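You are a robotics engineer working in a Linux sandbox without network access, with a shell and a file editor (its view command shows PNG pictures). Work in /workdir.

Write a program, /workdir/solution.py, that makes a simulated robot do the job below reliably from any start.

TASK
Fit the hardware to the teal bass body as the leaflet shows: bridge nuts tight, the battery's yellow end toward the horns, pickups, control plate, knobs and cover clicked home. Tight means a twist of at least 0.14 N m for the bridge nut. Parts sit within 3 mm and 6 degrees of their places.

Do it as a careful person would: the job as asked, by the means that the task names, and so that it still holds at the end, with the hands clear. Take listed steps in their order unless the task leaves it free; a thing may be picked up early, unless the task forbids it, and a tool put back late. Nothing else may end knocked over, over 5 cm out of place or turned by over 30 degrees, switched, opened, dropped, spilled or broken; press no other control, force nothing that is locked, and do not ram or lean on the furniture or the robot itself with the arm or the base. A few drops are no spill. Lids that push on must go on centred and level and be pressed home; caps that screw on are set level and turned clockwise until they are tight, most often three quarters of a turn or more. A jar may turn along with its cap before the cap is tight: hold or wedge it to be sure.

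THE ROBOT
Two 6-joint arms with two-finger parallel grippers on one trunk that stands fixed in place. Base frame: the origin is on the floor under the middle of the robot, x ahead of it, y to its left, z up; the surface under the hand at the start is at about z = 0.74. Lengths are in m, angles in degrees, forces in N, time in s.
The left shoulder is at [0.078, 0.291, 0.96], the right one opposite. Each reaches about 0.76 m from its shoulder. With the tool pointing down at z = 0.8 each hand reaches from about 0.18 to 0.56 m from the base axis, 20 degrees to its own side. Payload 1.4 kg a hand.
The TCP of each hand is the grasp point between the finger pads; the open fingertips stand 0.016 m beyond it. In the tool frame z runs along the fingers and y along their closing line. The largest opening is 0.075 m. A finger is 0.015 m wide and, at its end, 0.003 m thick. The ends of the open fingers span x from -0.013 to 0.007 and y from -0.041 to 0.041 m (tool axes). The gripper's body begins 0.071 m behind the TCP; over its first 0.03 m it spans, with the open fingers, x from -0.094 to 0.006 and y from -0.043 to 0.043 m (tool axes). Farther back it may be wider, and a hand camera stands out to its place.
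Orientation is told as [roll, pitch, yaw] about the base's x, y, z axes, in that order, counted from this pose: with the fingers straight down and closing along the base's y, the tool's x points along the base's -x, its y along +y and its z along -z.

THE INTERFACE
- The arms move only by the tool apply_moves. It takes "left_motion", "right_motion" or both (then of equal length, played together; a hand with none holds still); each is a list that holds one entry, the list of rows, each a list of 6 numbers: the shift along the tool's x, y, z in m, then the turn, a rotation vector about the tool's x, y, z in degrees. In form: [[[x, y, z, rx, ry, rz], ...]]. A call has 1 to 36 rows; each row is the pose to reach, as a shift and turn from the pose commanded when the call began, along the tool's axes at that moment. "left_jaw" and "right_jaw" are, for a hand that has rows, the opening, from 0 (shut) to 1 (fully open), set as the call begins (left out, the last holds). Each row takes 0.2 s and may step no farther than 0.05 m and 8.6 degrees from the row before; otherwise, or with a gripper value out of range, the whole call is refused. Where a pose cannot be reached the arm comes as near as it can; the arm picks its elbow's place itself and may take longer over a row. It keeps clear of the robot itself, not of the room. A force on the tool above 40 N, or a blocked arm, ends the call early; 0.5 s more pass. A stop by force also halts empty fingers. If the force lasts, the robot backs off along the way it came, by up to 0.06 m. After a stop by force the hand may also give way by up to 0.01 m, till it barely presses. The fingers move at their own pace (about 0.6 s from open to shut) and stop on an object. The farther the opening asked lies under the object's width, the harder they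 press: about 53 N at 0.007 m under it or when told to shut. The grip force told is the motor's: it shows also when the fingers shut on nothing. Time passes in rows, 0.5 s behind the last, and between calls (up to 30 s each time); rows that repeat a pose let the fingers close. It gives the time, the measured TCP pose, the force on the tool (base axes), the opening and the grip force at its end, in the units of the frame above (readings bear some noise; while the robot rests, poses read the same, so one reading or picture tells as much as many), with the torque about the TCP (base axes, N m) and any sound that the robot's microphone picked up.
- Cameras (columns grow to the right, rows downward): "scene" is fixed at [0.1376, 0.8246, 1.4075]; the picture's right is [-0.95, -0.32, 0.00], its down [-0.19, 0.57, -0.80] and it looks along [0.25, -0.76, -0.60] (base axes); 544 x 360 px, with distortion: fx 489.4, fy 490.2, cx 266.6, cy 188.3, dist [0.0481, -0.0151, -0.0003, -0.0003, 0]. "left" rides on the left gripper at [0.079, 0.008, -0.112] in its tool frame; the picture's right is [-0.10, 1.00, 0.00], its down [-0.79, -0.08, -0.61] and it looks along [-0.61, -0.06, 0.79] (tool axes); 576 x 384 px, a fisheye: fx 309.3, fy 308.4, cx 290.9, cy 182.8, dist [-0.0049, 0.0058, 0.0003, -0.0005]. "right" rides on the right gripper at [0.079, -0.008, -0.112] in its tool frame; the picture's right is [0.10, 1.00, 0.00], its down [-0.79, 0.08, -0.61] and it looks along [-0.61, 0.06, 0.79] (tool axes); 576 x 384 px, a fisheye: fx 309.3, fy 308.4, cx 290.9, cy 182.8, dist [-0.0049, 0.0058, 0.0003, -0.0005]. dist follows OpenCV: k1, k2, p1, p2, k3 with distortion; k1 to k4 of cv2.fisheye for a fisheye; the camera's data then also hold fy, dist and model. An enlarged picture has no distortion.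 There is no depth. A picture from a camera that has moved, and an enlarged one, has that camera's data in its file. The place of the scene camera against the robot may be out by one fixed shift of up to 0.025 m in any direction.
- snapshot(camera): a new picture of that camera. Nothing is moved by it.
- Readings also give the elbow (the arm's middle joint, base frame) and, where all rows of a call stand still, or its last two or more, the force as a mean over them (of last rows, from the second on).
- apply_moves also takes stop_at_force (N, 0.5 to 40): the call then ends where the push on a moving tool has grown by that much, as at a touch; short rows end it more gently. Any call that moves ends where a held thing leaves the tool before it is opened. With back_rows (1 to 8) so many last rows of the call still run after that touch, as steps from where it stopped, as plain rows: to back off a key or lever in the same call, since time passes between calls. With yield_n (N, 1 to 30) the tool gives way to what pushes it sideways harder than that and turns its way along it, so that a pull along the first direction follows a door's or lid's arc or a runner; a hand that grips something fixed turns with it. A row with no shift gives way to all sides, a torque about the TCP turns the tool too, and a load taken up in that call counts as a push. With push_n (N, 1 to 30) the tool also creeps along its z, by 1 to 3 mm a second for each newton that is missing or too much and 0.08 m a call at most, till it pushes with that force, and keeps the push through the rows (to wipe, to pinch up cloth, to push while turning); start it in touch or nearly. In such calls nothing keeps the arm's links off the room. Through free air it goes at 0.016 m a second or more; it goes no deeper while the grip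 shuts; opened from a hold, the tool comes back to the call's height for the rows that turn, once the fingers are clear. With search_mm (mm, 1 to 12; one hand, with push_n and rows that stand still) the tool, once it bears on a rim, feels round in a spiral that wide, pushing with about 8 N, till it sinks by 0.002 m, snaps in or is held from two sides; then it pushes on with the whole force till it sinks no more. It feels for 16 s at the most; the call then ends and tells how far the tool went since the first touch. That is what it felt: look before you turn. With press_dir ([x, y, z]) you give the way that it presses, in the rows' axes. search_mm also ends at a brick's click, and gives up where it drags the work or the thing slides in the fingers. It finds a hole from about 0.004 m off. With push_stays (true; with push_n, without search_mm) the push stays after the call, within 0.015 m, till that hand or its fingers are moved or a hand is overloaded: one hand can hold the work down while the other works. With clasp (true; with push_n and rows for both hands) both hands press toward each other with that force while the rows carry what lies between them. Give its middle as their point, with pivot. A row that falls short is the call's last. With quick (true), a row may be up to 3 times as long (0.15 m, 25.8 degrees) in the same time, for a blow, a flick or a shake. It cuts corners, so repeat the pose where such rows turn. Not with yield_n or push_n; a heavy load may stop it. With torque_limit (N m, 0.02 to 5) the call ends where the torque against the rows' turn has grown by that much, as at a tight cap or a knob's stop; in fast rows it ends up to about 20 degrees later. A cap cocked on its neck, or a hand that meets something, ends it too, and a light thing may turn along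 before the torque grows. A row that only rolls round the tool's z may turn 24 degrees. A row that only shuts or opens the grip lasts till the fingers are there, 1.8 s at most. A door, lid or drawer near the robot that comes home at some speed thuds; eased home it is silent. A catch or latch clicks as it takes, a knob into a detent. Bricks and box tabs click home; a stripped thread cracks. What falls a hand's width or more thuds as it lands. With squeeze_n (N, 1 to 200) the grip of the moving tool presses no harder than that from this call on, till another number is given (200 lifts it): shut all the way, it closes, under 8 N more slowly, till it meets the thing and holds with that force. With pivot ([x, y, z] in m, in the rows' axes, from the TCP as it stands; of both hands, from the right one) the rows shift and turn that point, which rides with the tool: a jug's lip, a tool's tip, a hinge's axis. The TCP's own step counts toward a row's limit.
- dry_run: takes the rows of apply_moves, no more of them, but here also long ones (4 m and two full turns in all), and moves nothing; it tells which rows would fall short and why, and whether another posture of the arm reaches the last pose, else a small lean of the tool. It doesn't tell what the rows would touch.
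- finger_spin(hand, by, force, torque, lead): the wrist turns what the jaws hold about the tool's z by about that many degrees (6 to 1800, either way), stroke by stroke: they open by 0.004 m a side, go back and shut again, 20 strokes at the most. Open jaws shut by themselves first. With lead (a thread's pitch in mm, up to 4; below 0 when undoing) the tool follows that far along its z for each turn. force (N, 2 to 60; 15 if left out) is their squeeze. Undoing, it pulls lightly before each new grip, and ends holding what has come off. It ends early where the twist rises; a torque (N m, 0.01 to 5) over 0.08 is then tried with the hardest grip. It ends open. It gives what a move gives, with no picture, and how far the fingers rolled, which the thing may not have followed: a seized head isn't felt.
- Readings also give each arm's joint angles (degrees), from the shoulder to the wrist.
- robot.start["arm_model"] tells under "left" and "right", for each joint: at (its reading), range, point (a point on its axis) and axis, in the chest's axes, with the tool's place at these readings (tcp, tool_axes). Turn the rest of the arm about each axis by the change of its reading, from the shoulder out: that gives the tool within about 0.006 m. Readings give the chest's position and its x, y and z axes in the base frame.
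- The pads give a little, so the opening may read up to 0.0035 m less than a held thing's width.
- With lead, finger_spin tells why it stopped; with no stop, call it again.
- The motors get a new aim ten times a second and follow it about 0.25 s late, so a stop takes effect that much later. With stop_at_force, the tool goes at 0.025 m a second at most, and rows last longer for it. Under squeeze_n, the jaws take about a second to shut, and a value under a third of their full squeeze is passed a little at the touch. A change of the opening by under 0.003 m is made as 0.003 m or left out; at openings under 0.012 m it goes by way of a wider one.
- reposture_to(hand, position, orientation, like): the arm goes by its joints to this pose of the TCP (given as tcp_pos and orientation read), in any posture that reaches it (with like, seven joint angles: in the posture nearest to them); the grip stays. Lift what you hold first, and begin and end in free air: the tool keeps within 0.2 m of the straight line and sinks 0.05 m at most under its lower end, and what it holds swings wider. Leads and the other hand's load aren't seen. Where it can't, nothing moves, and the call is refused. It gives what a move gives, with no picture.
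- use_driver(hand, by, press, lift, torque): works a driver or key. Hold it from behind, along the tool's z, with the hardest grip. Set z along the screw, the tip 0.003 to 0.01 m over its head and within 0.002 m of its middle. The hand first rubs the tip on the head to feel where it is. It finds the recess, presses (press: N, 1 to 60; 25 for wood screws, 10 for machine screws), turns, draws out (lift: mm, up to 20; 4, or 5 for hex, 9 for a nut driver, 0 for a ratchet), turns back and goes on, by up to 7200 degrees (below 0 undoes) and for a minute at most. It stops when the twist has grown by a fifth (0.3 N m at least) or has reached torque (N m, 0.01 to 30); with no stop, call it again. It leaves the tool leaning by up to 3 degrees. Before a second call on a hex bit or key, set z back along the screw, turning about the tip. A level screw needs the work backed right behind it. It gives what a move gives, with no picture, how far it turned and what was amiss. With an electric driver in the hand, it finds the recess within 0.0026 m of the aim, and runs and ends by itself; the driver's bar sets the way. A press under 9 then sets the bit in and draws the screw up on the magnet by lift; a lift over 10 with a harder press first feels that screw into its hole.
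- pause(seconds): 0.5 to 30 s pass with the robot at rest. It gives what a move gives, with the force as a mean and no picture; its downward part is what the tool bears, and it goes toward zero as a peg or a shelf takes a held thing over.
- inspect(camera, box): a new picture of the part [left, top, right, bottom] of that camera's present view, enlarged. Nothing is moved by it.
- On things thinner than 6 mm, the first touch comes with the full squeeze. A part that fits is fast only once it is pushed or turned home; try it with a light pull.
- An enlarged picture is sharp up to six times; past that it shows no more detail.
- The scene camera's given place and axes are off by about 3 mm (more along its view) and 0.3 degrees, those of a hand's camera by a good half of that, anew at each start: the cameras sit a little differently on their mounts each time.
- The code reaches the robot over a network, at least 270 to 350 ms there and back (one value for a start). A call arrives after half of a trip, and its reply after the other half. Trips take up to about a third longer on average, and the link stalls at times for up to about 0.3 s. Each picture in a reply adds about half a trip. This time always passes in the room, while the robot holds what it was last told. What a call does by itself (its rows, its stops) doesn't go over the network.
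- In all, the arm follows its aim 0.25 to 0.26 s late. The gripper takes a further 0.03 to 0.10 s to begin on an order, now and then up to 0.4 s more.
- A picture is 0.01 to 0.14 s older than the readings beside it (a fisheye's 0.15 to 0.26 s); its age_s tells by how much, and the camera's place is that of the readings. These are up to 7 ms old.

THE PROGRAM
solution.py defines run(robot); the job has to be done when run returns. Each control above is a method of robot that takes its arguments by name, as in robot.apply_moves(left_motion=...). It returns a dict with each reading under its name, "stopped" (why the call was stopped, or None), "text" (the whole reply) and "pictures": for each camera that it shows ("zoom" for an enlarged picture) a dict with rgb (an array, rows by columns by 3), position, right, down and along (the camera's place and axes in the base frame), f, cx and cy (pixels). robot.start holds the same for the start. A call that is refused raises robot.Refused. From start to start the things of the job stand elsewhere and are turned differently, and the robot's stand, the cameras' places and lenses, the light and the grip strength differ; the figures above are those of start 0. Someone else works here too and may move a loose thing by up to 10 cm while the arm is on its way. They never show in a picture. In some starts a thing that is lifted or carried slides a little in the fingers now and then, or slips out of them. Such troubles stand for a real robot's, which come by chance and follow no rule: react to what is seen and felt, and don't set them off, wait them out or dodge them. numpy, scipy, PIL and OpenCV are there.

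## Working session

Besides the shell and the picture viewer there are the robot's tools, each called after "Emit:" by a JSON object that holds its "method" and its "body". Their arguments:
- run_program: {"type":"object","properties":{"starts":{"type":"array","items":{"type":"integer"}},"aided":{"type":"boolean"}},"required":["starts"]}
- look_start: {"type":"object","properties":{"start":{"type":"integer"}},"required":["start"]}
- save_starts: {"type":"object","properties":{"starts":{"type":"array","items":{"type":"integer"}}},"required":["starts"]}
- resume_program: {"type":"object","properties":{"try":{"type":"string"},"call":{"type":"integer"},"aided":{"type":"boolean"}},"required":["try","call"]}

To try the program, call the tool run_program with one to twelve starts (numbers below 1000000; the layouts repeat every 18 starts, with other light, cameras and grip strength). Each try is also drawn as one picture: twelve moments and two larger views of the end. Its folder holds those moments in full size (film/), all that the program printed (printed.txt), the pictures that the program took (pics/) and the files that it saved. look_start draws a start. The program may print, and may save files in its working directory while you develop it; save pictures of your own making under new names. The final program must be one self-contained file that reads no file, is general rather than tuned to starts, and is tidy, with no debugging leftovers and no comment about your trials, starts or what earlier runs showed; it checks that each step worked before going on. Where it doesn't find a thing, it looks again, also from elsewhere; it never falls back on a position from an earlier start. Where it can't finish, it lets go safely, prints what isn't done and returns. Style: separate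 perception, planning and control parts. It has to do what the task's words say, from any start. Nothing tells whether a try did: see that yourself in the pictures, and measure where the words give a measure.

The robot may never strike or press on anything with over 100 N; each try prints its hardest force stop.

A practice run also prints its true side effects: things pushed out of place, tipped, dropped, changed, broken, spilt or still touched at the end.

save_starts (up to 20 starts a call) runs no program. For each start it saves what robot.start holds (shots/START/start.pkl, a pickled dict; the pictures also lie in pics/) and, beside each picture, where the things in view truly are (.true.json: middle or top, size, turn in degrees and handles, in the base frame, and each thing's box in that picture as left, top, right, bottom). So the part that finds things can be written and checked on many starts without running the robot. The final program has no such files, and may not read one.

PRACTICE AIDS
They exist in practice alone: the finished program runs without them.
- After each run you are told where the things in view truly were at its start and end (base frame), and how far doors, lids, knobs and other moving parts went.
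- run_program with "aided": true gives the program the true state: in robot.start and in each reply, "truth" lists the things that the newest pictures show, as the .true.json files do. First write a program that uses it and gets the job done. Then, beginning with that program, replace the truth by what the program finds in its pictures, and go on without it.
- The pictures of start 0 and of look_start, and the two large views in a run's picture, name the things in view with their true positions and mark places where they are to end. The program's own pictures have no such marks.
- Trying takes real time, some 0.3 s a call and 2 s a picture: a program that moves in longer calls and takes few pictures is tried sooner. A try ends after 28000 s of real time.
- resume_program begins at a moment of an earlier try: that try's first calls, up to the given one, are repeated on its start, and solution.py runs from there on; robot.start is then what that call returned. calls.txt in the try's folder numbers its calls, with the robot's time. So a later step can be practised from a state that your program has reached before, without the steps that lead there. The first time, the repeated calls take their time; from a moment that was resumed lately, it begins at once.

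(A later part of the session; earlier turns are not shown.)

```bash
cd /workdir && cat src/90_job.py src/76_bench.py
```

```text
# ======================================================================================
# The job
# ======================================================================================

class Job:
    """The steps of the leaflet, each tried again after a mishap."""

    def __init__(self, robot):
        self.bench = Bench(robot)
        self.fitter = Fitter(self.bench)

    def persist(self, step, *arguments, patience=15):
        """Do a step; after a mishap clear the hands, look at the body and try again."""
        self.bench.shunned.clear()
        while True:
            try:
                return step(*arguments)
            except MISHAPS as trouble:
                patience -= 5 if isinstance(trouble, Missing) else 1
                if self.bench.body is not None:
                    self.fitter.recover()
                if patience <= 0:
                    raise
                print(f"Trying again: {trouble}.")
                if self.bench.body is not None:
                    with suppress(*MISHAPS):
                        self.bench.find_body_again()

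    def open_seats(self, kind):
        """The seats with no part home in them, from the robot outward as the fingers slant so."""
        bench = self.bench
        done = [part.number for part in bench.fitted if part.kind is kind and part.home]
        return sorted(set(range(len(kind.seats))) - set(done),
                      key=lambda number: (bench.body @ kind.seat(number))[0, 3])

    def prepare(self):
        self.persist(self.bench.set_up)
        self.persist(self.bench.find_parts, self.bench.floor())

    def check_saddles(self):
        """The saddles only stand in their pockets: see that each still does, or put it back."""
        for _ in range(3):
            before = list(self.bench.fitted)
            for number in range(len(SADDLE.seats)):
                self.persist(self.fitter.fit, SADDLE, number)
            if self.bench.fitted == before:
                break

    def assemble(self):
        for kind in LEAFLET_ORDER:
            while self.open_seats(kind):
                self.persist(self.fitter.fit, kind, self.open_seats(kind)[0])
            if kind in (SADDLE, LEAFLET_ORDER[-1]):
                self.check_saddles()

    def undone(self):
        """The names of the parts that are not known to be home."""
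        if self.bench.body is None:
            return [kind.name for kind in LEAFLET_ORDER for _ in kind.seats]
        return [kind.name for kind in LEAFLET_ORDER for _ in self.open_seats(kind)]

    def withdraw(self):
        """Take both hands away from the work."""
        if self.bench.body is not None:
            for arm in self.bench.arms.values():
                with suppress(Trouble):
                    arm.go(self.bench.terrain(), PARKED)


def run(robot):
    job = Job(robot)
    try:
        job.prepare()
        job.assemble()
    except MISHAPS as trouble:
        print(f"Stopped: {trouble}.")
    job.withdraw()
    undone = job.undone()
    print("Not done: " + ", ".join(undone) + "." if undone else "All hardware is fitted.")
# ======================================================================================
# Control: looking over the workplace
# ======================================================================================

PARKED = np.array([-50.0, -10, 115, 75, 90, 0])


class Bench:
    """What is known of the workplace, and the moves that find it out."""

    def __init__(self, robot):
        self.link = Link(robot)
        self.arms = {hand: Arm(self.link, hand) for hand in HANDS}
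        self.rng = np.random.default_rng(0)
        self.body = self.mat = self.bare = None
        self.brink = 0.0
        self.loose, self.fitted, self.last_seen, self.shunned, self.decoys = [], [], {}, [], []
        self.clutter = Terrain.flat(0).heights

    def settle(self, body, mat):
        """Take over the places of the body and the mat; the fitted parts ride with the body."""
        body = level(body, BODY_TOP)
        for part in self.fitted:
            part.pose = body @ inverse(self.body) @ part.pose
        self.body, self.mat = body, level(mat, MAT_TOP)
        self.bare = Terrain.around(self.mat, self.body, self.brink)

    def terrain(self, without=(), doubted=0.0):
        """All that is known but these parts, the clutter taken as lower by so much."""
        ground = Terrain(np.maximum(self.bare.heights, self.clutter - doubted), self.shunned)
        return ground.plus([(part.kind.shape, part.pose) for part in self.loose + self.fitted
                            if part not in without])

    def room_for(self, part, doubted):
        """The terrain in which a part is handled; fingers on a saddle pass close by the next."""
        alike = [other for other in self.fitted if other.kind is part.kind is SADDLE]
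        return self.terrain([part] + alike, doubted).plus(
            [(SADDLE_CORE, other.pose) for other in alike if other is not part])

    def missing(self, kind, support=0.0):
        return len(kind.seats) - sum(part.kind is kind and part.support > support
                                     for part in self.loose + self.fitted)

    def seated(self, kind, number):
        return next((part for part in self.fitted if part.kind is kind and part.number == number),
                    None)

    def over_seat(self, part):
        """Whether a part is just above the seat that it is meant for."""
        if part.number is None or self.seated(part.kind, part.number):
            return False
        miss = (part.pose - self.body @ part.kind.seat(part.number))[:3, 3]
        return np.linalg.norm(miss[:2]) < 0.008 and miss[2] < part.kind.entry * MM + 0.02

    def seat(self, part):
        """Note that a part is in its seat."""
        part.pose = self.body @ part.kind.seat(part.number)
        self.fitted.append(part)

    def lose(self, part):
        """Note that a part is no longer where it was thought to be."""
        for parts in (self.loose, self.fitted):
            if part in parts:
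                parts.remove(part)
        if part.support > 0.5:
            self.last_seen[part.kind] = part.centre

    def loosen(self, part):
        """Note that a part lies loose about where it was thought to be."""
        self.lose(part)
        self.loose.append(Part(part.kind, part.pose, part.support))

    def use(self, hand, margin=0.012):
        """That arm, with the other one out of its way."""
        for other in self.arms.values():
            if other.hand != hand and np.abs(other.angles - PARKED).max() > 12:
                other.go(self.terrain(), PARKED, margin=margin)
        return self.arms[hand]

    def set_up(self):
        body = level(self.find_body(), BODY_TOP)
        self.settle(body, guess_mat(body))
        self.calibrate()

    def find_body(self):
        """A first place for the body: from where the hands are, or else by looking around."""
        for arm in self.arms.values():
            fit = sight_body([arm.snapshot()], None, 0, 0)
            if fit:
                return fit.pose
        self.bare = Terrain.flat(TABLE_TOP + 0.12).plus([(PLATFORM, np.eye(4))])
        for hand, reach, inward in product(HANDS, (0.25, 0.33), (45, 10)):
            arm = self.use(hand)
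            out = turn(Z, -arm.kinematics.side * inward)
            tool = shift(arm.kinematics.base + 0.03 * Z) @ out @ shift(reach, 0, 0) @ DOWN
            arm.go(self.bare, arm.kinematics.solve(tool), OPEN)
            fit = sight_body([arm.snapshot()], None, 0, 0)
            if fit:
                return fit.pose
        raise Trouble("the bass body is not to be seen")

    def find_body_again(self):
        """Look whether the body still lies where it did."""
        view = self.look_at(self.body[:3, 3], 0.3, distances=(0.27, 0.34)).snapshot()
        fit = sight_body([view], self.body, 6, 2)
        if fit and gap(fit.pose, self.body)[0] > 0.004:
            self.settle(fit.pose, self.mat)

    def measure_mount(self, arm):
        views = []
        for opening in (0.025, OPEN):
            arm.set_jaw(opening, 4)
            view = arm.enlarge(apply(arm.tool, [(0, y, 0) for y in (-0.04, 0.04)]))
            view.pose, view.blockers = view.local, []
            views.append((view, arm.opening))
        arm.set_mount(fit_mount(views) @ arm.mount)

    def sight_from_afar(self, arm, postures):
        """Look at the body from a posture that is unlike the earlier ones."""
        margin = 0.03 if len(postures) > 1 else 0.05
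        targets = apply(self.body, BODY.point[::20])
        q, shown, _ = sight_options(self.bare, arm.kinematics, arm.lens, targets, (0.2, 0.34),
                                    margin, self.rng)
        if not len(q):
            raise Trouble("the body is out of the arm's sight")
        unlike = np.min([np.linalg.norm((q - p) * [0.3, 1, 1, 1, 1, 0.5], axis=1)
                         for p in postures], 0) if postures else 100 - 30 * travel(arm.angles, q)
        arm.go(self.bare, q[np.argmax(unlike * np.minimum(shown.mean(1), 0.75) ** 3)], OPEN, margin)
        if not postures:
            self.measure_mount(arm)
        postures.append(arm.angles)
        view = arm.snapshot()
        return view, sight_body([view], self.body, *((15, 4) if len(postures) < 3 else (4, 1)))

    def calibrate(self, looks=7):
        """Measure both arms' errors against the body, and find the mat."""
        kinematics = {hand: arm.kinematics for hand, arm in self.arms.items()}
        sightings, views = [], []
        for hand in HANDS:
            arm, postures = self.use(hand, 0.04), []
            for _ in range(looks):
                view, fit = self.sight_from_afar(arm, postures)
                if fit:
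                    tool = arm.tool
                    sightings.append(Sighting(hand, arm.joints,
                                              inverse(tool) @ fit.pose, fit.information))
                    views.append((view, inverse(fit.pose) @ view.pose))
                    body, misses = calibrate(kinematics, sightings, self.body)
                    self.settle(body, guess_mat(body))
        for view, against_body in views:
            view.pose = self.body @ against_body
        views = [view for view, _ in views]
        for hand, arm in self.arms.items():
            own = [view for view in views if view.hand == hand]
            arm.white = mat_colour(own, self.body)
            for view in own:
                view.balance(arm.white)
        mat = fit_mat(views, self.body).pose
        self.brink = find_brink(views, mat, self.body)
        self.settle(self.body, mat)

    def floor(self, top=MAT_TOP):
        """Points up to that level where a part can lie within an arm's reach."""
        places = np.stack(np.mgrid[-0.23:0.36:0.02, -0.52:0.521:0.02, 0:1], -1).reshape(-1, 3)
        points = apply(self.mat, places)
        points[:, 2] = self.bare.height(points) + 0.008
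        reach = [np.linalg.norm((points - arm.kinematics.base)[:, :2], axis=1)
                 for arm in self.arms.values()]
        return points[(self.bare.height(points, 0.006) < top + 0.003) & (np.min(reach, 0) < 0.68)
                      & (points[:, 0] > self.brink)]

    def survey(self, points):
        """Views that show these points from near and from above, as far as that can be."""
        terrain, unseen = self.terrain(doubted=1), np.ones(len(points), bool)
        high = Terrain(np.maximum(terrain.heights, BODY_TOP))
        for hand in sorted(HANDS, key=lambda hand: -travel(self.arms[hand].angles, PARKED)):
            side = self.arms[hand].kinematics.side
            for _ in range(8):
                todo = np.flatnonzero(unseen & (side * points[:, 1] > -0.03))
                if len(todo) < 3:
                    break
                arm = self.arms[hand]
                q, shown, ray = sight_options(terrain, arm.kinematics, arm.lens, points[todo],
                                              (0.22, 0.32), 0.05, self.rng)
                shown &= ((np.linalg.norm(ray, axis=2) < 0.4) & (angle(ray, Z) < 50)
                          & arm_fits(high, arm.kinematics, q, OPEN, 0.004)[:, None])
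                if not len(q) or shown.sum(1).max() < 3:
                    break
                best = np.argmax(shown.sum(1) * (1 - 0.1 * travel(arm.angles, q)))
                self.use(hand).go(high, q[best], OPEN, 0.004)
                unseen[todo[shown[best]]] = False
                yield arm.snapshot()

    def look_at(self, point, size, earlier=(), axis=Z, distances=(0.19, 0.25)):
        """Bring a camera near a point: away from the earlier views, and facing along the axis."""
        terrain = self.terrain(doubted=0.015)
        high = Terrain(np.maximum(terrain.heights, BODY_TOP))
        targets = point + np.array(list(product((0, -1, 1), (0, -1, 1), [0]))) * size / 3
        targets[:, 2] = np.clip(terrain.height(targets), point[2] + 0.004, point[2] + 0.05)

        def remoteness(arm):
            parked = np.abs(arm.angles - PARKED).max() < 12
            return np.linalg.norm((point - arm.kinematics.base)[:2]) + 0.08 * parked

        for (margin, count, least), arm in product(((0.035, 2500, 6), (0.02, 25000, 1)),
                                                   sorted(self.arms.values(), key=remoteness)):
            q, shown, ray = sight_options(terrain, arm.kinematics, arm.lens, targets, distances,
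                                          margin, self.rng, count)
            if (shown[:, 0] & (shown.mean(1) > 0.3 + least / 15)).sum() >= least:
                ray = unit(ray[:, 0])
                unlike = np.min([angle(ray, view.eye - point) for view in earlier]
                                + [np.full(len(q), 50)], 0)
                worth = (8 * shown.mean(1) + 2 * shown[:, 0] - 0.3 * travel(arm.angles, q)
                         - np.abs(angle(ray, Z) - 28) / 30 + unlike / 25
                         + 2 * np.minimum(np.abs(ray @ axis), 0.5)
                         + 2 * arm_fits(high, arm.kinematics, q, OPEN, 0.004))
                self.use(arm.hand).go(high, q[worth.argmax()], OPEN, 0.004)
                return arm
        raise Trouble("no camera can look there")

    def grounds(self, view, points):
        """The view spread over the levels on which these points lie."""
        high = points[:, 2] > BODY_TOP
        return ([Ground(view, self.mat, self.body, self.brink)] if not high.all() else []) + (
            [BodyTop(view, self.body)] if high.any() else [])

    def find_parts(self, points, kinds=LEAFLET_ORDER):
        """Look over these points, and then closely at each patch that may be a missing part."""
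        blobs = [blob for view in self.survey(points) for ground in self.grounds(view, points)
                 for blob in ground.blobs(self.loose + self.fitted)]

        def order(blob):
            outside = -within_mat(apply(inverse(self.mat), blob.point)) - blob.length / 2
            return np.ceil(max(outside, 0) / 0.02), blob.point[1] > 0, blob.cut, -blob.length

        seen = []
        for blob in sorted(blobs, key=order):
            known = any(part.covers(blob.point[None], 0.011) for part in self.loose)
            again = any(np.linalg.norm(blob.point - other.point) < 0.012
                        and blob.length < 1.5 * other.length for other in seen)
            wanted = any(kind in kinds and self.missing(kind, 0.5) > 0 for kind in blob.kinds())
            near = np.linalg.norm(points - blob.point, axis=1).min() < 0.05 + blob.length / 2
            if wanted and near and not (known and blob.length < 0.14 or again):
                seen.append(blob)
                with suppress(Trouble):
                    self.examine(blob)

    def comb(self, kind):
        """Try for a part all over the body, whose hollows and fittings may disguise its colour."""
        terrain, last = self.terrain(doubted=1), self.last_seen.get(kind, 0)
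        places = np.stack(np.mgrid[-0.2:0.21:0.025, -0.125:0.13:0.025, 0:1], -1).reshape(-1, 3)
        spots = apply(self.body, places)
        spots[:, 2] = terrain.height(spots) + 0.008
        spots = spots[spots[:, 2] > HOLLOW_FLOOR]
        while len(spots) and self.missing(kind):
            plain = np.abs(spots[:, 2] - 0.008 - BODY_TOP) < MM
            first = spots[np.argmin(np.linalg.norm(spots - last, axis=1) + plain)]
            close = np.linalg.norm((spots - first)[:, :2], axis=1) < 0.04
            with suppress(Trouble):
                view = self.look_at(first, 0.06).enlarge(spots[close], 0.5 * kind.size + 0.012)
                part = self.adopt([recognise(kind, [view], spot, 0.015, terrain)
                                   for spot in spots[close]])
                if part and self.study(part):
                    return
            spots = spots[~close]

    def seek(self, kind):
        """A loose part of this kind; a missing one is sought near its last place, then all over."""
        floor = self.floor(BODY_TOP)

        def nearby():
            away = np.linalg.norm((floor - self.last_seen.get(kind, np.inf))[:, :2], axis=1)
            self.find_parts(floor[away < 0.13], [kind])

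        for search in (lambda: None, nearby, lambda: self.find_parts(floor, [kind]),
                       lambda: self.comb(kind)):
            search()
            for part in sorted((part for part in self.loose if part.kind is kind), key=lambda part:
                               (not part.studied, part.support < 0.5, angle(part.pose[:3, 2], Z))):
                if part.studied or self.study(part):
                    return part
        raise Missing(f"a {kind.name} is not to be found")

    def adopt(self, findings):
        """Take the best credible finding that no known part explains, and note it as a part."""
        fresh = [finding for finding in findings if finding.credible and not any(
            part.covers(apply(finding.pose, finding.kind.core), 0.0)
            for part in self.loose + self.fitted)]
        if not fresh:
            return None
        best = max(fresh, key=lambda finding: finding.evidence)
        findings.remove(best)
        astray = max(-within_mat(apply(inverse(self.mat), best.pose[:3, 3])) - 0.03, 0)
        new = Part(best.kind, best.pose, max(best.support - 2 * astray, 0.1))
        new.support *= 0.6 ** sum(new.covers(decoy[None], 0.012) for decoy in self.decoys)
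        self.loose.append(new)
        if self.missing(best.kind) < 0:
            self.loose.remove(min((part for part in self.loose if part.kind is best.kind),
                                  key=lambda part: part.support))
        return new

    def examine(self, blob):
        """Note the parts that an enlarged picture shows where this patch was."""
        half = max(blob.length / 2, 0.025) + 0.03
        view = self.look_at(blob.point, blob.length).enlarge(blob.point[None], half)
        (ground,), tried, found = self.grounds(view, blob.point[None]), [], []
        while True:
            terrain = self.terrain(doubted=1)
            patches = [patch for patch in ground.blobs(self.loose + self.fitted)
                       if np.linalg.norm(patch.point - blob.point) < half - 0.015]
            for patch in patches:
                for kind in patch.kinds():
                    if not any(kind is other and np.linalg.norm(patch.point - point) < 0.006
                               for other, point in tried):
                        tried.append((kind, patch.point))
                        found.append(recognise(kind, [view], patch.point, patch.span(kind),
                                               terrain))
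            if not self.adopt(found):
                return

    def study(self, part):
        """Look at a part from several sides; note how it lies and what stands around it.

        Tells whether the part is there.
        """
        kind, zooms, wides, terrain = part.kind, [], [], self.terrain([part], 1)
        seats = [seat for seat in self.body @ np.array([*map(kind.seat, range(len(kind.seats)))])
                 if np.linalg.norm((apply(seat, kind.middle) - part.centre)[:2]) < 0.009]
        while len(zooms) < 4:
            arm = self.look_at(part.centre, kind.size, zooms, part.pose[:3, 2])
            zooms.append(arm.enlarge(part.centre[None], 0.6 * kind.size + 0.019))
            wides.append(arm.snapshot())
            if len(zooms) > 1:
                found = max([recognise(kind, zooms[-3:], part.centre, max(0.01, kind.size / 4),
                                       terrain)]
                            + [recognise_askew(kind, zooms[-3:], seat, terrain) for seat in seats],
                            key=lambda finding: finding.evidence)
                plain = (gap(flattened(kind, found.pose), np.eye(4))[1] < 4
                         and within_mat(apply(inverse(self.mat), part.hull)).min() > 0.02)
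                if found.sureness > 0.5 and (len(zooms) > 2 or found.credible and plain):
                    break
        if not found.credible:
            self.lose(part)
            self.decoys.append(part.centre)
            return False
        part.pose, part.support, part.studied = found.pose, 1.0, True
        for view, pose in zip(wides[-3:], found.poses):
            view.pose = shift(part.centre - apply(pose, kind.middle)) @ view.pose
        self.map_clutter(part.centre, wides[-3:])
        return True

    def map_clutter(self, centre, views, half=0.11):
        grid = Terrain.GRID
        window = tuple(slice(*ends) for ends in zip(grid.index(centre - half),
                                                    grid.index(centre + half)))
        places = grid.points(0)[window]
        grounds = [Ground(view, self.mat, self.body, self.brink) for view in views]
        heights = carve(grounds, self.loose, places)
        shaded = self.bare.height(places, 0.03) > MAT_TOP + 0.02
        self.clutter[window] = np.where(shaded, 0, heights)
```

```bash
cd /workdir && ls runs | tail -20 && ls runs/054_start150 runs/054_start150/film && cat dev/mo2.py && python3 -c "
from PIL import Image
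import glob
for f in glob.glob('runs/054_start150/*.png'): print(f, Image.open(f).size)
for f in sorted(glob.glob('runs/054_start150/film/*'))[-3:]: print(f, Image.open(f).size)
"
```

```text
053_start142
053_start143
053_start144
053_start145
053_start146
053_start147
053_start148
053_start149
054_start150
054_start151
054_start152
054_start153
054_start154
054_start155
054_start156
054_start157
054_start158
054_start159
054_start160
054_start161
runs/054_start150:
calls.txt
film
film.png
pics
printed.txt
solution.py

runs/054_start150/film:
00_0s.png
01_53s.png
02_124s.png
03_211s.png
04_365s.png
05_560s.png
06_856s.png
07_1062s.png
08_1311s.png
09_1619s.png
10_1995s.png
11_2372s.png
import sys,glob,cv2,numpy as np
fs=[f for p in sys.argv[3:] for f in sorted(glob.glob(p))];n=int(sys.argv[1]);s=int(sys.argv[2])
ims=[]
for f in fs:
    i=cv2.imread(f);k=s/max(i.shape[:2]);i=cv2.resize(i,None,fx=k,fy=k,interpolation=cv2.INTER_AREA);o=np.zeros((s,s,3),np.uint8);o[:i.shape[0],:i.shape[1]]=i[:s,:s];ims.append(o)
while len(ims)%n: ims.append(ims[0]*0)
cv2.imwrite('/tmp/a.png',np.vstack([np.hstack(ims[i:i+n]) for i in range(0,len(ims),n)]));print(len(fs))
runs/054_start150/film.png (1280, 1000)
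runs/054_start150/film/09_1619s.png (640, 400)
runs/054_start150/film/10_1995s.png (640, 400)
runs/054_start150/film/11_2372s.png (640, 400)
```

View /workdir/runs/054_start150/film.png

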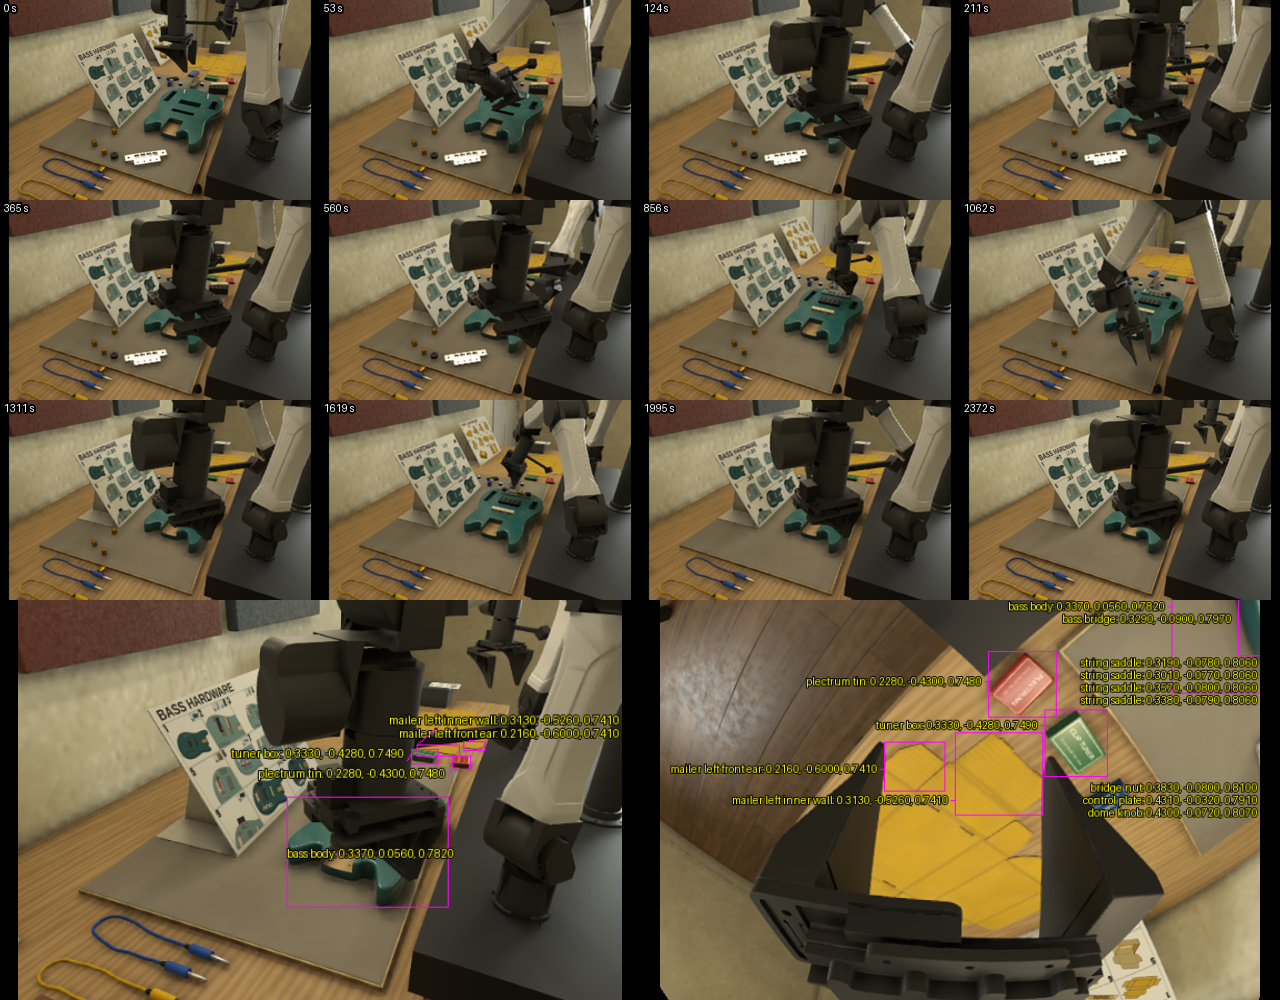

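```bash
cd /workdir && for s in 150 151 153 156 158 159 161; do echo $s $(ls runs/054_start$s/pics/*.png | sed 's#.*/##' | sort -n | tail -14 | tr '\n' ' '); done; cat runs/054_start158/printed.txt; cat runs/054_start152/printed.txt
```

```text
150 1088_zoom.png 1089_right.png 1092_zoom.png 1093_right.png 1097_zoom.png 1102_zoom.png 1104_zoom.png 1110_zoom.png 1117_zoom.png 1133_zoom.png 1135_zoom.png 1137_zoom.png 1139_zoom.png 1141_zoom.png
151 1259_right.png 1262_zoom.png 1263_right.png 1265_zoom.png 1266_right.png 1269_zoom.png 1276_zoom.png 1279_zoom.png 1283_zoom.png 1300_zoom.png 1303_zoom.png 1305_zoom.png 1307_zoom.png 1309_zoom.png
153 1150_zoom.png 1153_zoom.png 1154_right.png 1156_zoom.png 1157_right.png 1160_zoom.png 1168_zoom.png 1170_zoom.png 1174_zoom.png 1191_zoom.png 1194_zoom.png 1196_zoom.png 1198_zoom.png 1200_zoom.png
156 1312_zoom.png 1318_zoom.png 1320_zoom.png 1329_zoom.png 1336_zoom.png 1338_zoom.png 1342_zoom.png 1350_zoom.png 1367_zoom.png 1369_zoom.png 1371_zoom.png 1373_zoom.png 1375_zoom.png 1377_zoom.png
158 1778_right.png 1780_zoom.png 1781_right.png 1783_zoom.png 1784_right.png 1788_zoom.png 1795_zoom.png 1797_zoom.png 1801_zoom.png 1818_zoom.png 1821_zoom.png 1823_zoom.png 1825_zoom.png 1827_zoom.png
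159 1174_zoom.png 1175_right.png 1178_zoom.png 1183_zoom.png 1185_zoom.png 1189_zoom.png 1197_zoom.png 1205_zoom.png 1218_zoom.png 1233_zoom.png 1235_zoom.png 1237_zoom.png 1239_zoom.png 1241_zoom.png
161 1145_zoom.png 1146_right.png 1149_zoom.png 1154_zoom.png 1156_zoom.png 1166_zoom.png 1171_zoom.png 1173_zoom.png 1175_zoom.png 1191_zoom.png 1193_zoom.png 1195_zoom.png 1197_zoom.png 1199_zoom.png
Trying again: the left arm was stopped: stopped in row 11 (left hand): the held thing left the tool; the commanded pose is now the measured one.
Trying again: the saddle does not show in the fingers.
Trying again: the saddle does not show in the fingers.
Trying again: the saddle does not show in the fingers.
Trying again: the saddle does not come down on the rim of its seat.
Trying again: the saddle does not come down on the rim of its seat.
Trying again: the saddle does not come down on the rim of its seat.
Trying again: the saddle is not in its seat.
Trying again: the saddle is not in its seat.
Trying again: the right arm was stopped: stopped in row 6 (right hand): the held thing left the tool; the commanded pose is now the measured one.
All hardware is fitted.
Trying again: the left arm was stopped: stopped in row 6 (left hand): the held thing left the tool; the commanded pose is now the measured one.
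Trying again: the saddle is not in its seat.
Trying again: the saddle does not enter its seat.
All hardware is fitted.
```

```bash
cd /workdir && cat src/70_control.py src/50_views.py
```

```text
# ======================================================================================
# Control: one arm with its hand and camera
# ======================================================================================

class Link:
    """The robot, its latest readings and the snaps that it has heard."""

    def __init__(self, robot):
        self.robot, self.readings, self.snaps = robot, robot.start, 0

    def call(self, control, **arguments):
        try:
            reply = getattr(self.robot, control)(**arguments)
        except self.robot.Refused as refusal:
            raise Trouble(f"{control} was refused: {refusal}") from None
        if "left_tcp_pos" in reply:
            self.readings = reply
        self.snaps += any(line.startswith("heard") and ("snap" in line or "click" in line)
                          for line in reply["text"].splitlines())
        return reply


class Arm:
    """Moves are given as true poses or angles. The soft joints trail their command by a lead."""

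    PLAY = np.array([0.18, 0.42, 0.12, 0.2, 0.28, 0.18])

    def __init__(self, link, hand):
        self.link, self.hand = link, hand
        self.kinematics = Kinematics(link.robot.start, hand)
        self.mount, self.white = np.eye(4), np.ones(3)
        self.lead = np.zeros(6)
        self.load = self.lens = None
        self.first = link.robot.start["pictures"][hand]
        self.set_mount(np.eye(4))

    def reading(self, name):
        return np.array(self.link.readings[f"{self.hand}_{name}"], float)

    @property
    def read(self):
        pose = shift(self.reading("tcp_pos"))
        pose[:3, :3] = Rotation.from_euler("xyz", self.reading("orientation"), True).as_matrix()
        return pose @ DOWN

    @property
    def joints(self):
        q, told = self.kinematics.ideal.solve(self.read), np.delete(self.reading("joint angles"), 2)
        return q if np.abs(q - told).max() < 1 else told

    @property
    def angles(self):
        q = self.joints
        return q + self.kinematics.error(q)

    @property
    def tool(self):
        return self.kinematics.forward(self.angles)

    @property
    def opening(self):
        return float(self.reading("width"))

    def set_mount(self, mount):
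        """Take over how the camera truly sits, against the place that is told for it."""
        start, self.link.readings = self.link.readings, self.link.robot.start
        self.mount = mount
        self.lens = self.view(self.first)
        self.lens.pose = self.lens.local
        self.link.readings = start

    def view(self, picture):
        view = View(picture)
        view.hand, view.read, view.white = self.hand, self.read, self.white
        view.local = self.mount @ inverse(view.read) @ view.pose
        view.pose = self.tool @ view.local
        view.blockers = [(shape, inverse(view.local) @ pose)
                         for shape, pose in hand_solids(self.opening)]
        return view

    def snapshot(self):
        return self.view(self.link.call("snapshot", camera=self.hand)["pictures"][self.hand])

    def enlarge(self, points, border=0.0):
        """An enlarged picture of these points and so much around them."""
        tool = self.tool
        local = apply(inverse(tool), points)
        pixels = self.lens.project(local)
        low, high, size = pixels.min(0), pixels.max(0), self.lens.size
        half = 0.55 * (high - low).max() + border * self.lens.scale(local.mean(0))
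        half = int(np.clip(half, size[0] / 12, size[1] / 2 - 2))
        x, y = np.clip((low + high) / 2, half, size - half - 1).astype(int).tolist()
        reply = self.link.call("inspect", camera=self.hand,
                               box=[x - half, y - half, x + half, y + half])
        return self.view(reply["pictures"]["zoom"])

    def send(self, rows, rehearse=False, **options):
        motion = {f"{self.hand}_motion": [np.round(rows, 6).tolist()]}
        if rehearse and "fall short" in self.link.call("dry_run", **motion)["text"]:
            raise Trouble(f"the {self.hand} arm would fall short")
        return self.link.call("apply_moves", **motion, **options)

    def set_jaw(self, opening, rows=2, squeeze=200):
        jaw = {f"{self.hand}_jaw": float(np.clip(opening / OPEN, 0, 1))}
        self.send(np.zeros((rows, 6)), squeeze_n=squeeze, **jaw)

    def commands(self, way):
        """Joint commands for a sequence of true angles, each leading by the joints' friction."""
        reads = np.vstack([self.joints, self.kinematics.reading(np.asarray(way))])
        if not np.isfinite(reads).all():
            raise Trouble("a pose is out of reach")
        leads = [np.clip(self.lead, -self.PLAY, self.PLAY)]
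        for step in np.diff(reads, axis=0):
            edge = np.sign(step) * self.PLAY
            leads.append(edge + (leads[-1] - edge) * np.exp(-np.abs(step) / 0.2))
        return np.vstack([reads[0] + self.lead, (reads + leads)[1:]])

    def follow(self, way, stride=0.04, sweep=7.5, settle=2, bearing=False, **options):
        """Pass through a close sequence of true angles, in rows of at most that size.

        Unless the tool is bearing on something, what it falls short is put down to the arm's sag,
        and a stop is trouble.
        """
        commands, forward = self.commands(way), self.kinematics.ideal.forward
        poses = forward(commands)
        cost = [max(d / stride, a / sweep, 1e-9) for d, a in map(gap, poses, poses[1:])]
        run = np.r_[0, np.cumsum(cost)]
        marks = np.linspace(0, run[-1], 1 + int(np.ceil(run[-1])))[1:]
        origin, poses = poses[0], list(forward(np.stack(
            [np.interp(marks, run, column) for column in commands.T], -1)))
        while True:
            count = next((k for k, pose in enumerate(poses)
                          if k >= 36 - settle or gap(origin, pose)[1] > 150), len(poses))
            rows = [twist(inverse(origin) @ pose) for pose in poses[:count]]
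            origin, poses = poses[count - 1], poses[count:]
            reply = self.send(rows + rows[-1:] * (0 if poses else settle), **options)
            if reply["stopped"] or not poses:
                break
        self.lead = (commands[-1] - self.joints) * (not reply["stopped"])
        if not bearing or "out of reach" in reply["text"]:
            self.lead = np.clip(self.lead, -self.PLAY, self.PLAY)
        if reply["stopped"] and not bearing:
            raise Trouble(f"the {self.hand} arm was stopped: {reply['stopped']}")
        return reply

    def glide(self, *targets, stride=0.015, **options):
        """Move the tool straight from one of these poses to the next."""
        poses = []
        for start, target in zip((self.tool,) + targets, targets):
            move = twist(inverse(start) @ target)
            count = 2 + int(max(np.linalg.norm(move[:3]) / 0.01, np.linalg.norm(move[3:]) / 3))
            poses += [start @ untwist(share * move) for share in np.linspace(0, 1, count)[1:]]
        return self.follow(self.kinematics.solve(np.array(poses)), stride, **options)

    def settle_at(self, target, within=0.0007, tries=5):
        """Correct the pose until the readings tell that the tool is there."""
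        for count in range(tries):
            tool = self.tool
            miss = (target - tool)[:3, 3] * [1, 1, 0.5]
            if np.linalg.norm(miss) < within and gap(tool, target)[1] < 0.8:
                break
            share = 1.0 if count == 0 else 0.8
            self.glide(tool @ untwist(share * twist(inverse(tool) @ target)))

    def bear_down(self, tool, point, force):
        """Keep this pose and press straight down at a point, by leading each soft joint."""
        return self.follow(self.kinematics.pressing(tool[None], point[None], force), 0.008, 2.5, 3,
                           bearing=True, rehearse=force > 5)

    def relax(self):
        """Stop pressing, and stay where the tool is."""
        self.glide(self.tool, stride=0.012, bearing=True)

    def rise(self, height):
        """Draw the hand up, or back along its fingers if the arm does not reach that high."""
        tools = np.array([hovering(self.tool, height), self.tool @ shift(0, 0, -height)])
        self.glide(tools[np.isfinite(self.kinematics.solve(tools)).all(1).argmax()])

    def is_clear(self, terrain, margin):
        return arm_fits(terrain, self.kinematics, self.angles[None], self.opening, margin,
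                        self.load, -9)[0]

    def descend(self, tool):
        """Come straight down to a pose, step by step, as long as nothing holds the hand up."""
        height = max((self.tool - tool)[2, 3], MM)
        for left in np.linspace(height, 0, 2 + int(height / 0.028))[1:]:
            self.glide(hovering(tool, left), stride=0.006, bearing=True)
            if gap(self.tool, hovering(tool, left))[0] > 0.007:
                raise Trouble(f"the {self.hand} hand is held up on its way down")
        if gap(self.tool, tool)[0] > 0.0015:
            self.glide(tool, stride=0.006, bearing=True)

    def back_off(self, terrain, margin=0.015):
        """Draw the hand up until it is so far from the terrain."""
        for _ in range(4):
            if self.is_clear(terrain, margin):
                break
            tools = np.array([hovering(self.tool, 0.025), self.tool @ shift(0, 0, -0.025),
                              shift(0.018, 0, 0.018) @ self.tool])
            q = self.kinematics.solve(tools)
            worth = (np.minimum(self.kinematics.slack(q), 2.5)
                     + allowed(self.kinematics, np.nan_to_num(q), self.opening))
            with suppress(Trouble):
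                self.glide(tools[worth.argmax()])

    def go(self, terrain, goal, opening=None, margin=0.012):
        """Travel to these true angles, clear of the terrain."""
        if not np.isfinite(goal).all():
            raise Trouble("a pose is out of reach")
        self.back_off(terrain, 0.006)
        if opening is not None and abs(opening - self.opening) > 0.003:
            self.set_jaw(opening)
        for room in (margin, margin / 3):
            way = plan_route(terrain, self.kinematics, self.angles, goal, self.opening, self.load,
                             room)
            if way:
                self.follow(np.vstack([between(a, b) for a, b in zip(way, way[1:])]))
                return
        raise Trouble(f"no clear way for the {self.hand} arm")


# ======================================================================================
# Perception: pictures, and fitting shapes to their edges
# ======================================================================================

class View:
    """A picture with its lens, the camera's place and the things known to block its sight."""

    def __init__(self, picture):
        self.rgb = np.asarray(picture["rgb"])
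        self.size = np.array(self.rgb.shape[1::-1])
        u, _, v = np.linalg.svd(np.array([picture[k] for k in ("right", "down", "along")], float))
        self.pose = frame(*(u @ v), picture["position"])
        self.focal = np.array([picture["f"], picture.get("fy", picture["f"])], float)
        self.centre = np.array([picture["cx"], picture["cy"]], float)
        self.lens, self.dist = picture.get("model"), np.array(picture.get("dist", []), float)
        self.hand = self.read = self.local = None
        self.blockers = []
        self.white = np.ones(3)
        self.cache = {}

    @property
    def eye(self):
        return self.pose[:3, 3]

    def _pixels(self, local):
        x, y, z, k = local[..., 0], local[..., 1], local[..., 2], self.dist
        if self.lens == "fisheye":
            r = np.hypot(x, y) + 1e-12
            t = np.arctan2(r, z)
            gain = t * np.polyval(np.r_[k[::-1], 1], t * t) / r
            return np.stack([x * gain, y * gain], -1) * self.focal + self.centre
        x, y = x / np.maximum(z, 1e-4), y / np.maximum(z, 1e-4)
        if self.lens:
            r = np.minimum(x * x + y * y, 1.5)
            gain = 1 + r * (k[0] + r * (k[1] + r * k[4]))
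            x, y = (x * gain + 2 * k[2] * x * y + k[3] * (r + 2 * x * x),
                    y * gain + 2 * k[3] * x * y + k[2] * (r + 2 * y * y))
        return np.stack([x, y], -1) * self.focal + self.centre

    def project(self, points):
        return self._pixels((np.asarray(points, float) - self.eye) @ self.pose[:3, :3])

    def rays(self, pixels):
        """Directions (base axes) in which these pixels look."""
        flat = (np.asarray(pixels, float) - self.centre) / self.focal
        guess = flat.copy()
        for _ in range(5):
            r = np.linalg.norm(guess, axis=-1, keepdims=True) + 1e-12
            local = np.concatenate([guess * np.sin(r) / r, np.cos(r)] if self.lens == "fisheye"
                                   else [guess, np.ones_like(r)], -1)
            guess += flat - (self._pixels(local) - self.centre) / self.focal
        return unit(local) @ self.pose[:3, :3].T

    def ground(self, pixels, height):
        """Where these pixels lie on the level at that height."""
        rays = self.rays(pixels)
        return self.eye + rays * (height - self.eye[2]) / np.minimum(rays[..., 2:], -0.05)

    def scale(self, point):
        """Pixels per metre at that point."""
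        local = apply(inverse(self.pose), point)
        depth = np.linalg.norm(local) if self.lens == "fisheye" else max(local[2], 0.02)
        return self.focal[0] / depth

    def shows(self, points, border=3, blockers=()):
        pixels = self.project(points)
        seen = ((pixels > border) & (pixels < self.size - 1 - border)).all(-1)
        mine = [(shape, self.pose @ pose, 1.5 * MM) for shape, pose in self.blockers]
        for shape, pose, margin in mine + list(blockers):
            if seen.any():
                back = inverse(pose)
                seen[seen] = ~shape.hides(apply(back, self.eye), apply(back, points[seen]), margin)
        return seen

    def clear(self):
        """The pixels that the camera's own hand does not cover."""
        if "clear" not in self.cache:
            columns, rows = (np.arange(1.5, n, 4) for n in self.size)
            far = self.eye + self.rays(np.stack(np.meshgrid(columns, rows), -1).reshape(-1, 2))
            mask = self.shows(far, 0).reshape(len(rows), -1).astype(np.uint8)
            mask = cv2.erode(mask, np.ones((3, 3), np.uint8))
            self.cache["clear"] = cv2.resize(mask, tuple(self.size.tolist())) > 0
        return self.cache["clear"]

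    def balance(self, white):
        self.white, self.cache = white, {}

    def smooth(self, octave):
        """The picture in balanced colours, blurred for steps of 2 ** octave pixels."""
        if octave not in self.cache:
            image = self.rgb.astype(np.float32) * (self.white.mean() / self.white).astype("f")
            self.cache[octave] = cv2.GaussianBlur(image, (0, 0), 0.55 * 2 ** octave)
        return self.cache[octave]


def sample(image, pixels):
    flat = np.asarray(pixels, np.float32).reshape(-1, 2)
    count = len(flat)
    flat = np.vstack([flat, np.zeros((256 - count % 256, 2), np.float32)]).reshape(-1, 256, 2)
    values = cv2.remap(image, flat, None, cv2.INTER_LINEAR, borderMode=cv2.BORDER_REPLICATE)
    return values.reshape((-1,) + image.shape[2:])[:count].reshape(
        np.shape(pixels)[:-1] + image.shape[2:])


@dataclass
class Match:
    """Edges of a picture found across the edges of a shape: three for each sample."""
    pixels: np.ndarray
    normal: np.ndarray
    slope: np.ndarray
    offset: np.ndarray
    strength: np.ndarray
    weight: np.ndarray
    grain: float


def match_edges(view, shape, pose, span, pivot, blockers=()):
    """Search the picture within span (m) of each edge; slope is in pixels per m and radian."""
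    edges = shape.edges(apply(inverse(pose), view.eye))
    points = apply(pose, edges.points)
    keep = view.shows(points, 3, blockers)
    if keep.sum() < 4:
        return None
    edges, points = edges[keep], points[keep]
    pixels = view.project(points)
    lens = np.stack([view.project(points + 1e-4 * axis) - pixels for axis in (X, Y, Z)], -1) / 1e-4
    scale = np.median(np.linalg.norm(lens, axis=(1, 2))) / np.sqrt(2)
    along = np.einsum("nij,nj->ni", lens, edges.along @ pose[:3, :3].T)
    length = np.linalg.norm(along, axis=1)
    along = unit(along)
    normal = along[:, ::-1] * [1, -1]
    outward = np.einsum("nij,nj->ni", lens, edges.outward @ pose[:3, :3].T)
    normal *= np.where((normal * outward).sum(1, keepdims=True) < 0, -1, 1)
    push = np.einsum("ni,nij->nj", normal, lens)
    slope = np.c_[push, np.cross(points - pivot, push)]

    reach = max(3.0, span * scale)
    octave = int(np.clip(np.log2(reach / 7), 0, 3))
    stride = 2 ** octave
    count = int(np.ceil(reach / stride))
    steps = np.arange(-count - 2, count + 3) * stride
    sideways = np.array([-1, 0, 1]) * np.clip(shape.step * scale / 3, 1, 4)
    profile = sample(view.smooth(octave), pixels[:, None, None] + steps[:, None, None]
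                     * normal[:, None, None] + sideways[:, None] * along[:, None, None]).mean(2)
    change = (profile[:, 2:] - profile[:, :-2]) / 2
    size = np.linalg.norm(change, axis=2) / np.sqrt(3)
    before, here, after = size[:, :-2], size[:, 1:-1], size[:, 2:]
    floor = 1.0 + 0.022 * profile[:, 2:-2].mean(2)
    strength = here ** 2 / (here ** 2 + floor ** 2) * (0.8 + 0.2 * here / (here + 8 * floor))
    strength *= (here >= before) & (here > after)
    strength *= np.where(np.einsum("nsc,nc->ns", change[:, 1:-1], edges.contrast) < 0, 0.15, 1)
    fine = 0.5 * (before - after) / np.minimum(before - 2 * here + after, -1e-6)
    offset = steps[2:-2] + stride * np.clip(fine, -0.5, 0.5)
    best = np.argsort(-strength * np.exp(-0.5 * (offset / reach) ** 2), 1)[:, :3]
    weight = edges.weight * np.minimum(length / scale, 1)
    return Match(pixels, normal, slope, np.take_along_axis(offset, best, 1),
                 np.take_along_axis(strength, best, 1), weight,
                 max(0.6 * stride, 0.12 * MM * scale))


@dataclass
class Fit:
    """A fitted pose, the share of its edges that the pictures bear out, and how sure it is."""
    pose: np.ndarray
    support: float = 0.0
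    length: float = 0.0
    information: np.ndarray = field(default_factory=lambda: np.zeros((6, 6)))


def doubt(position, rotation, axes=np.eye(4)):
    """Information matrix of a pose known to so many mm and degrees along these axes."""
    sigma = np.r_[np.broadcast_to(position, 3) * MM, np.radians(np.broadcast_to(rotation, 3))]
    both = np.kron(np.eye(2), axes[:3, :3])
    return both @ np.diag(sigma ** -2.0) @ both.T


def fit_shape(shape, guess, views, prior, spans, pivot=None, blockers=(), start=None):
    """Move a shape until its edges lie on those of the pictures, searching so many mm."""
    pivot = guess[:3, 3] if pivot is None else pivot

    def placed(move):
        return shift(pivot + move[:3]) @ turn(np.degrees(move[3:])) @ shift(-pivot) @ guess

    move = np.zeros(6)
    if start is not None:
        change = start @ inverse(guess)
        move = np.r_[apply(change, pivot) - pivot, np.radians(twist(change)[3:])]
    result = Fit(placed(move))
    for span in spans:
        matches = [match_edges(view, shape, placed(move), span * MM, pivot + move[:3], blockers)
                   for view in views]
        matches = [match for match in matches if match]
        if not matches:
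            return Fit(placed(move))
        slope, offset, strength, weight = (np.concatenate([getattr(m, k) for m in matches])
                                           for k in ("slope", "offset", "strength", "weight"))
        grain = np.concatenate([np.full(len(m.weight), m.grain) for m in matches])
        wide = span * MM * np.linalg.norm(slope[:, :3], axis=1)
        step = np.zeros(6)
        for share in (0.6, 0.4, 0.25, 0.15, 0.1):
            sigma = np.maximum(share * wide, 1.3 * grain)[:, None]
            miss = offset - (slope @ step)[:, None]
            odds = strength * np.exp(-0.5 * (miss / sigma) ** 2)
            belief = odds / (odds.sum(1, keepdims=True) + 0.25)
            trust = weight / (1.5 * np.maximum(grain, 0.5 * sigma[:, 0])) ** 2
            information = (slope * (trust * belief.sum(1))[:, None]).T @ slope
            pull = slope.T @ (trust * (belief * miss).sum(1)) - prior @ (move + step)
            step += np.linalg.solve(information + prior, pull)
        move += step
        miss = (offset - (slope @ step)[:, None]) / (2 * grain[:, None])
        borne = (strength * np.exp(-0.5 * miss ** 2)).max(1)
        result = Fit(placed(move), borne @ weight / weight.sum(), weight.sum() * shape.step,
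                     information)
    return result


def fit_part(kind, guess, view, prior, spans, pivot, blockers=()):
    """Fit a part to one view, which tells its distance only as well as it shows its size."""
    ray = apply(guess, kind.middle) - view.eye
    unsure = np.r_[ray, 0, 0, 0] * MM / kind.size
    wider = np.linalg.inv(np.linalg.inv(prior) + np.outer(unsure, unsure))
    fit = fit_shape(kind.shape, guess, [view], wider, spans, pivot, blockers)
    change = fit.pose @ inverse(guess)
    move = np.r_[apply(change, pivot) - pivot, np.radians(twist(change)[3:])]
    return replace(fit, pose=shift(-unsure[:3] * (unsure @ wider @ move)) @ fit.pose)


def fit_held(kind, pose, tool, down, view, play, blockers):
    """Fit a part between the fingers. It may have slid or swung, but that has to show clearly."""
    slide, pivot = np.r_[down, 0, 0, 0] * 2.5 * MM, apply(tool, 0.008 * Z)
    prior = np.linalg.inv(np.linalg.inv(doubt((play, 0.4, play), (0.5, 3, 0.5), tool))
                          + np.outer(slide, slide))

    def oddness(other):
        return np.dot(gap(other @ shift(kind.middle), pose @ shift(kind.middle)), (8, 0.015))

    asides = np.arange(0.0025, kind.size / 4, 0.005)
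    moves = [*np.outer((0, 0.004, 0.008, 0.012), down), *np.outer([asides, -asides], tool[:3, 0]),
             *np.outer((-0.0015, 0.0015), tool[:3, 1])]
    best = fit_part(kind, pose, view, prior, (2, 1.5, 1, 0.7, 0.5), pivot, blockers)
    for swung, move in product((0, -12, 12), moves):
        guess = shift(pivot + move) @ turn(tool[:3, 1], swung) @ shift(-pivot) @ pose
        if best.support - oddness(best.pose) < 0.8 - oddness(guess):
            fit = fit_part(kind, guess, view, prior / 3, (3, 2, 1.5, 1, 0.7, 0.5), pivot, blockers)
            if fit.support - oddness(fit.pose) > best.support - oddness(best.pose) + 0.02:
                best = fit
    return best
```

```bash
cd /workdir/runs/054_start158/pics && ls *_zoom.png | sort -n | awk -F_ '$1>=670 && $1<=830' | tr '\n' ' '; cd /workdir; python3 dev/mo2.py 6 230 $(ls runs/054_start158/pics/*_zoom.png | awk -F/ '{split($NF,a,"_"); if (a[1]+0>=670 && a[1]+0<=830) print a[1]+0, $0}' | sort -n | cut -d' ' -f2)
```

```text
672_zoom.png 679_zoom.png 681_zoom.png 684_zoom.png 688_zoom.png 694_zoom.png 708_zoom.png 711_zoom.png 714_zoom.png 718_zoom.png 727_zoom.png 730_zoom.png 745_zoom.png 748_zoom.png 751_zoom.png 754_zoom.png 765_zoom.png 768_zoom.png 784_zoom.png 788_zoom.png 792_zoom.png 796_zoom.png 806_zoom.png 810_zoom.png 825_zoom.png 829_zoom.png 26
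```

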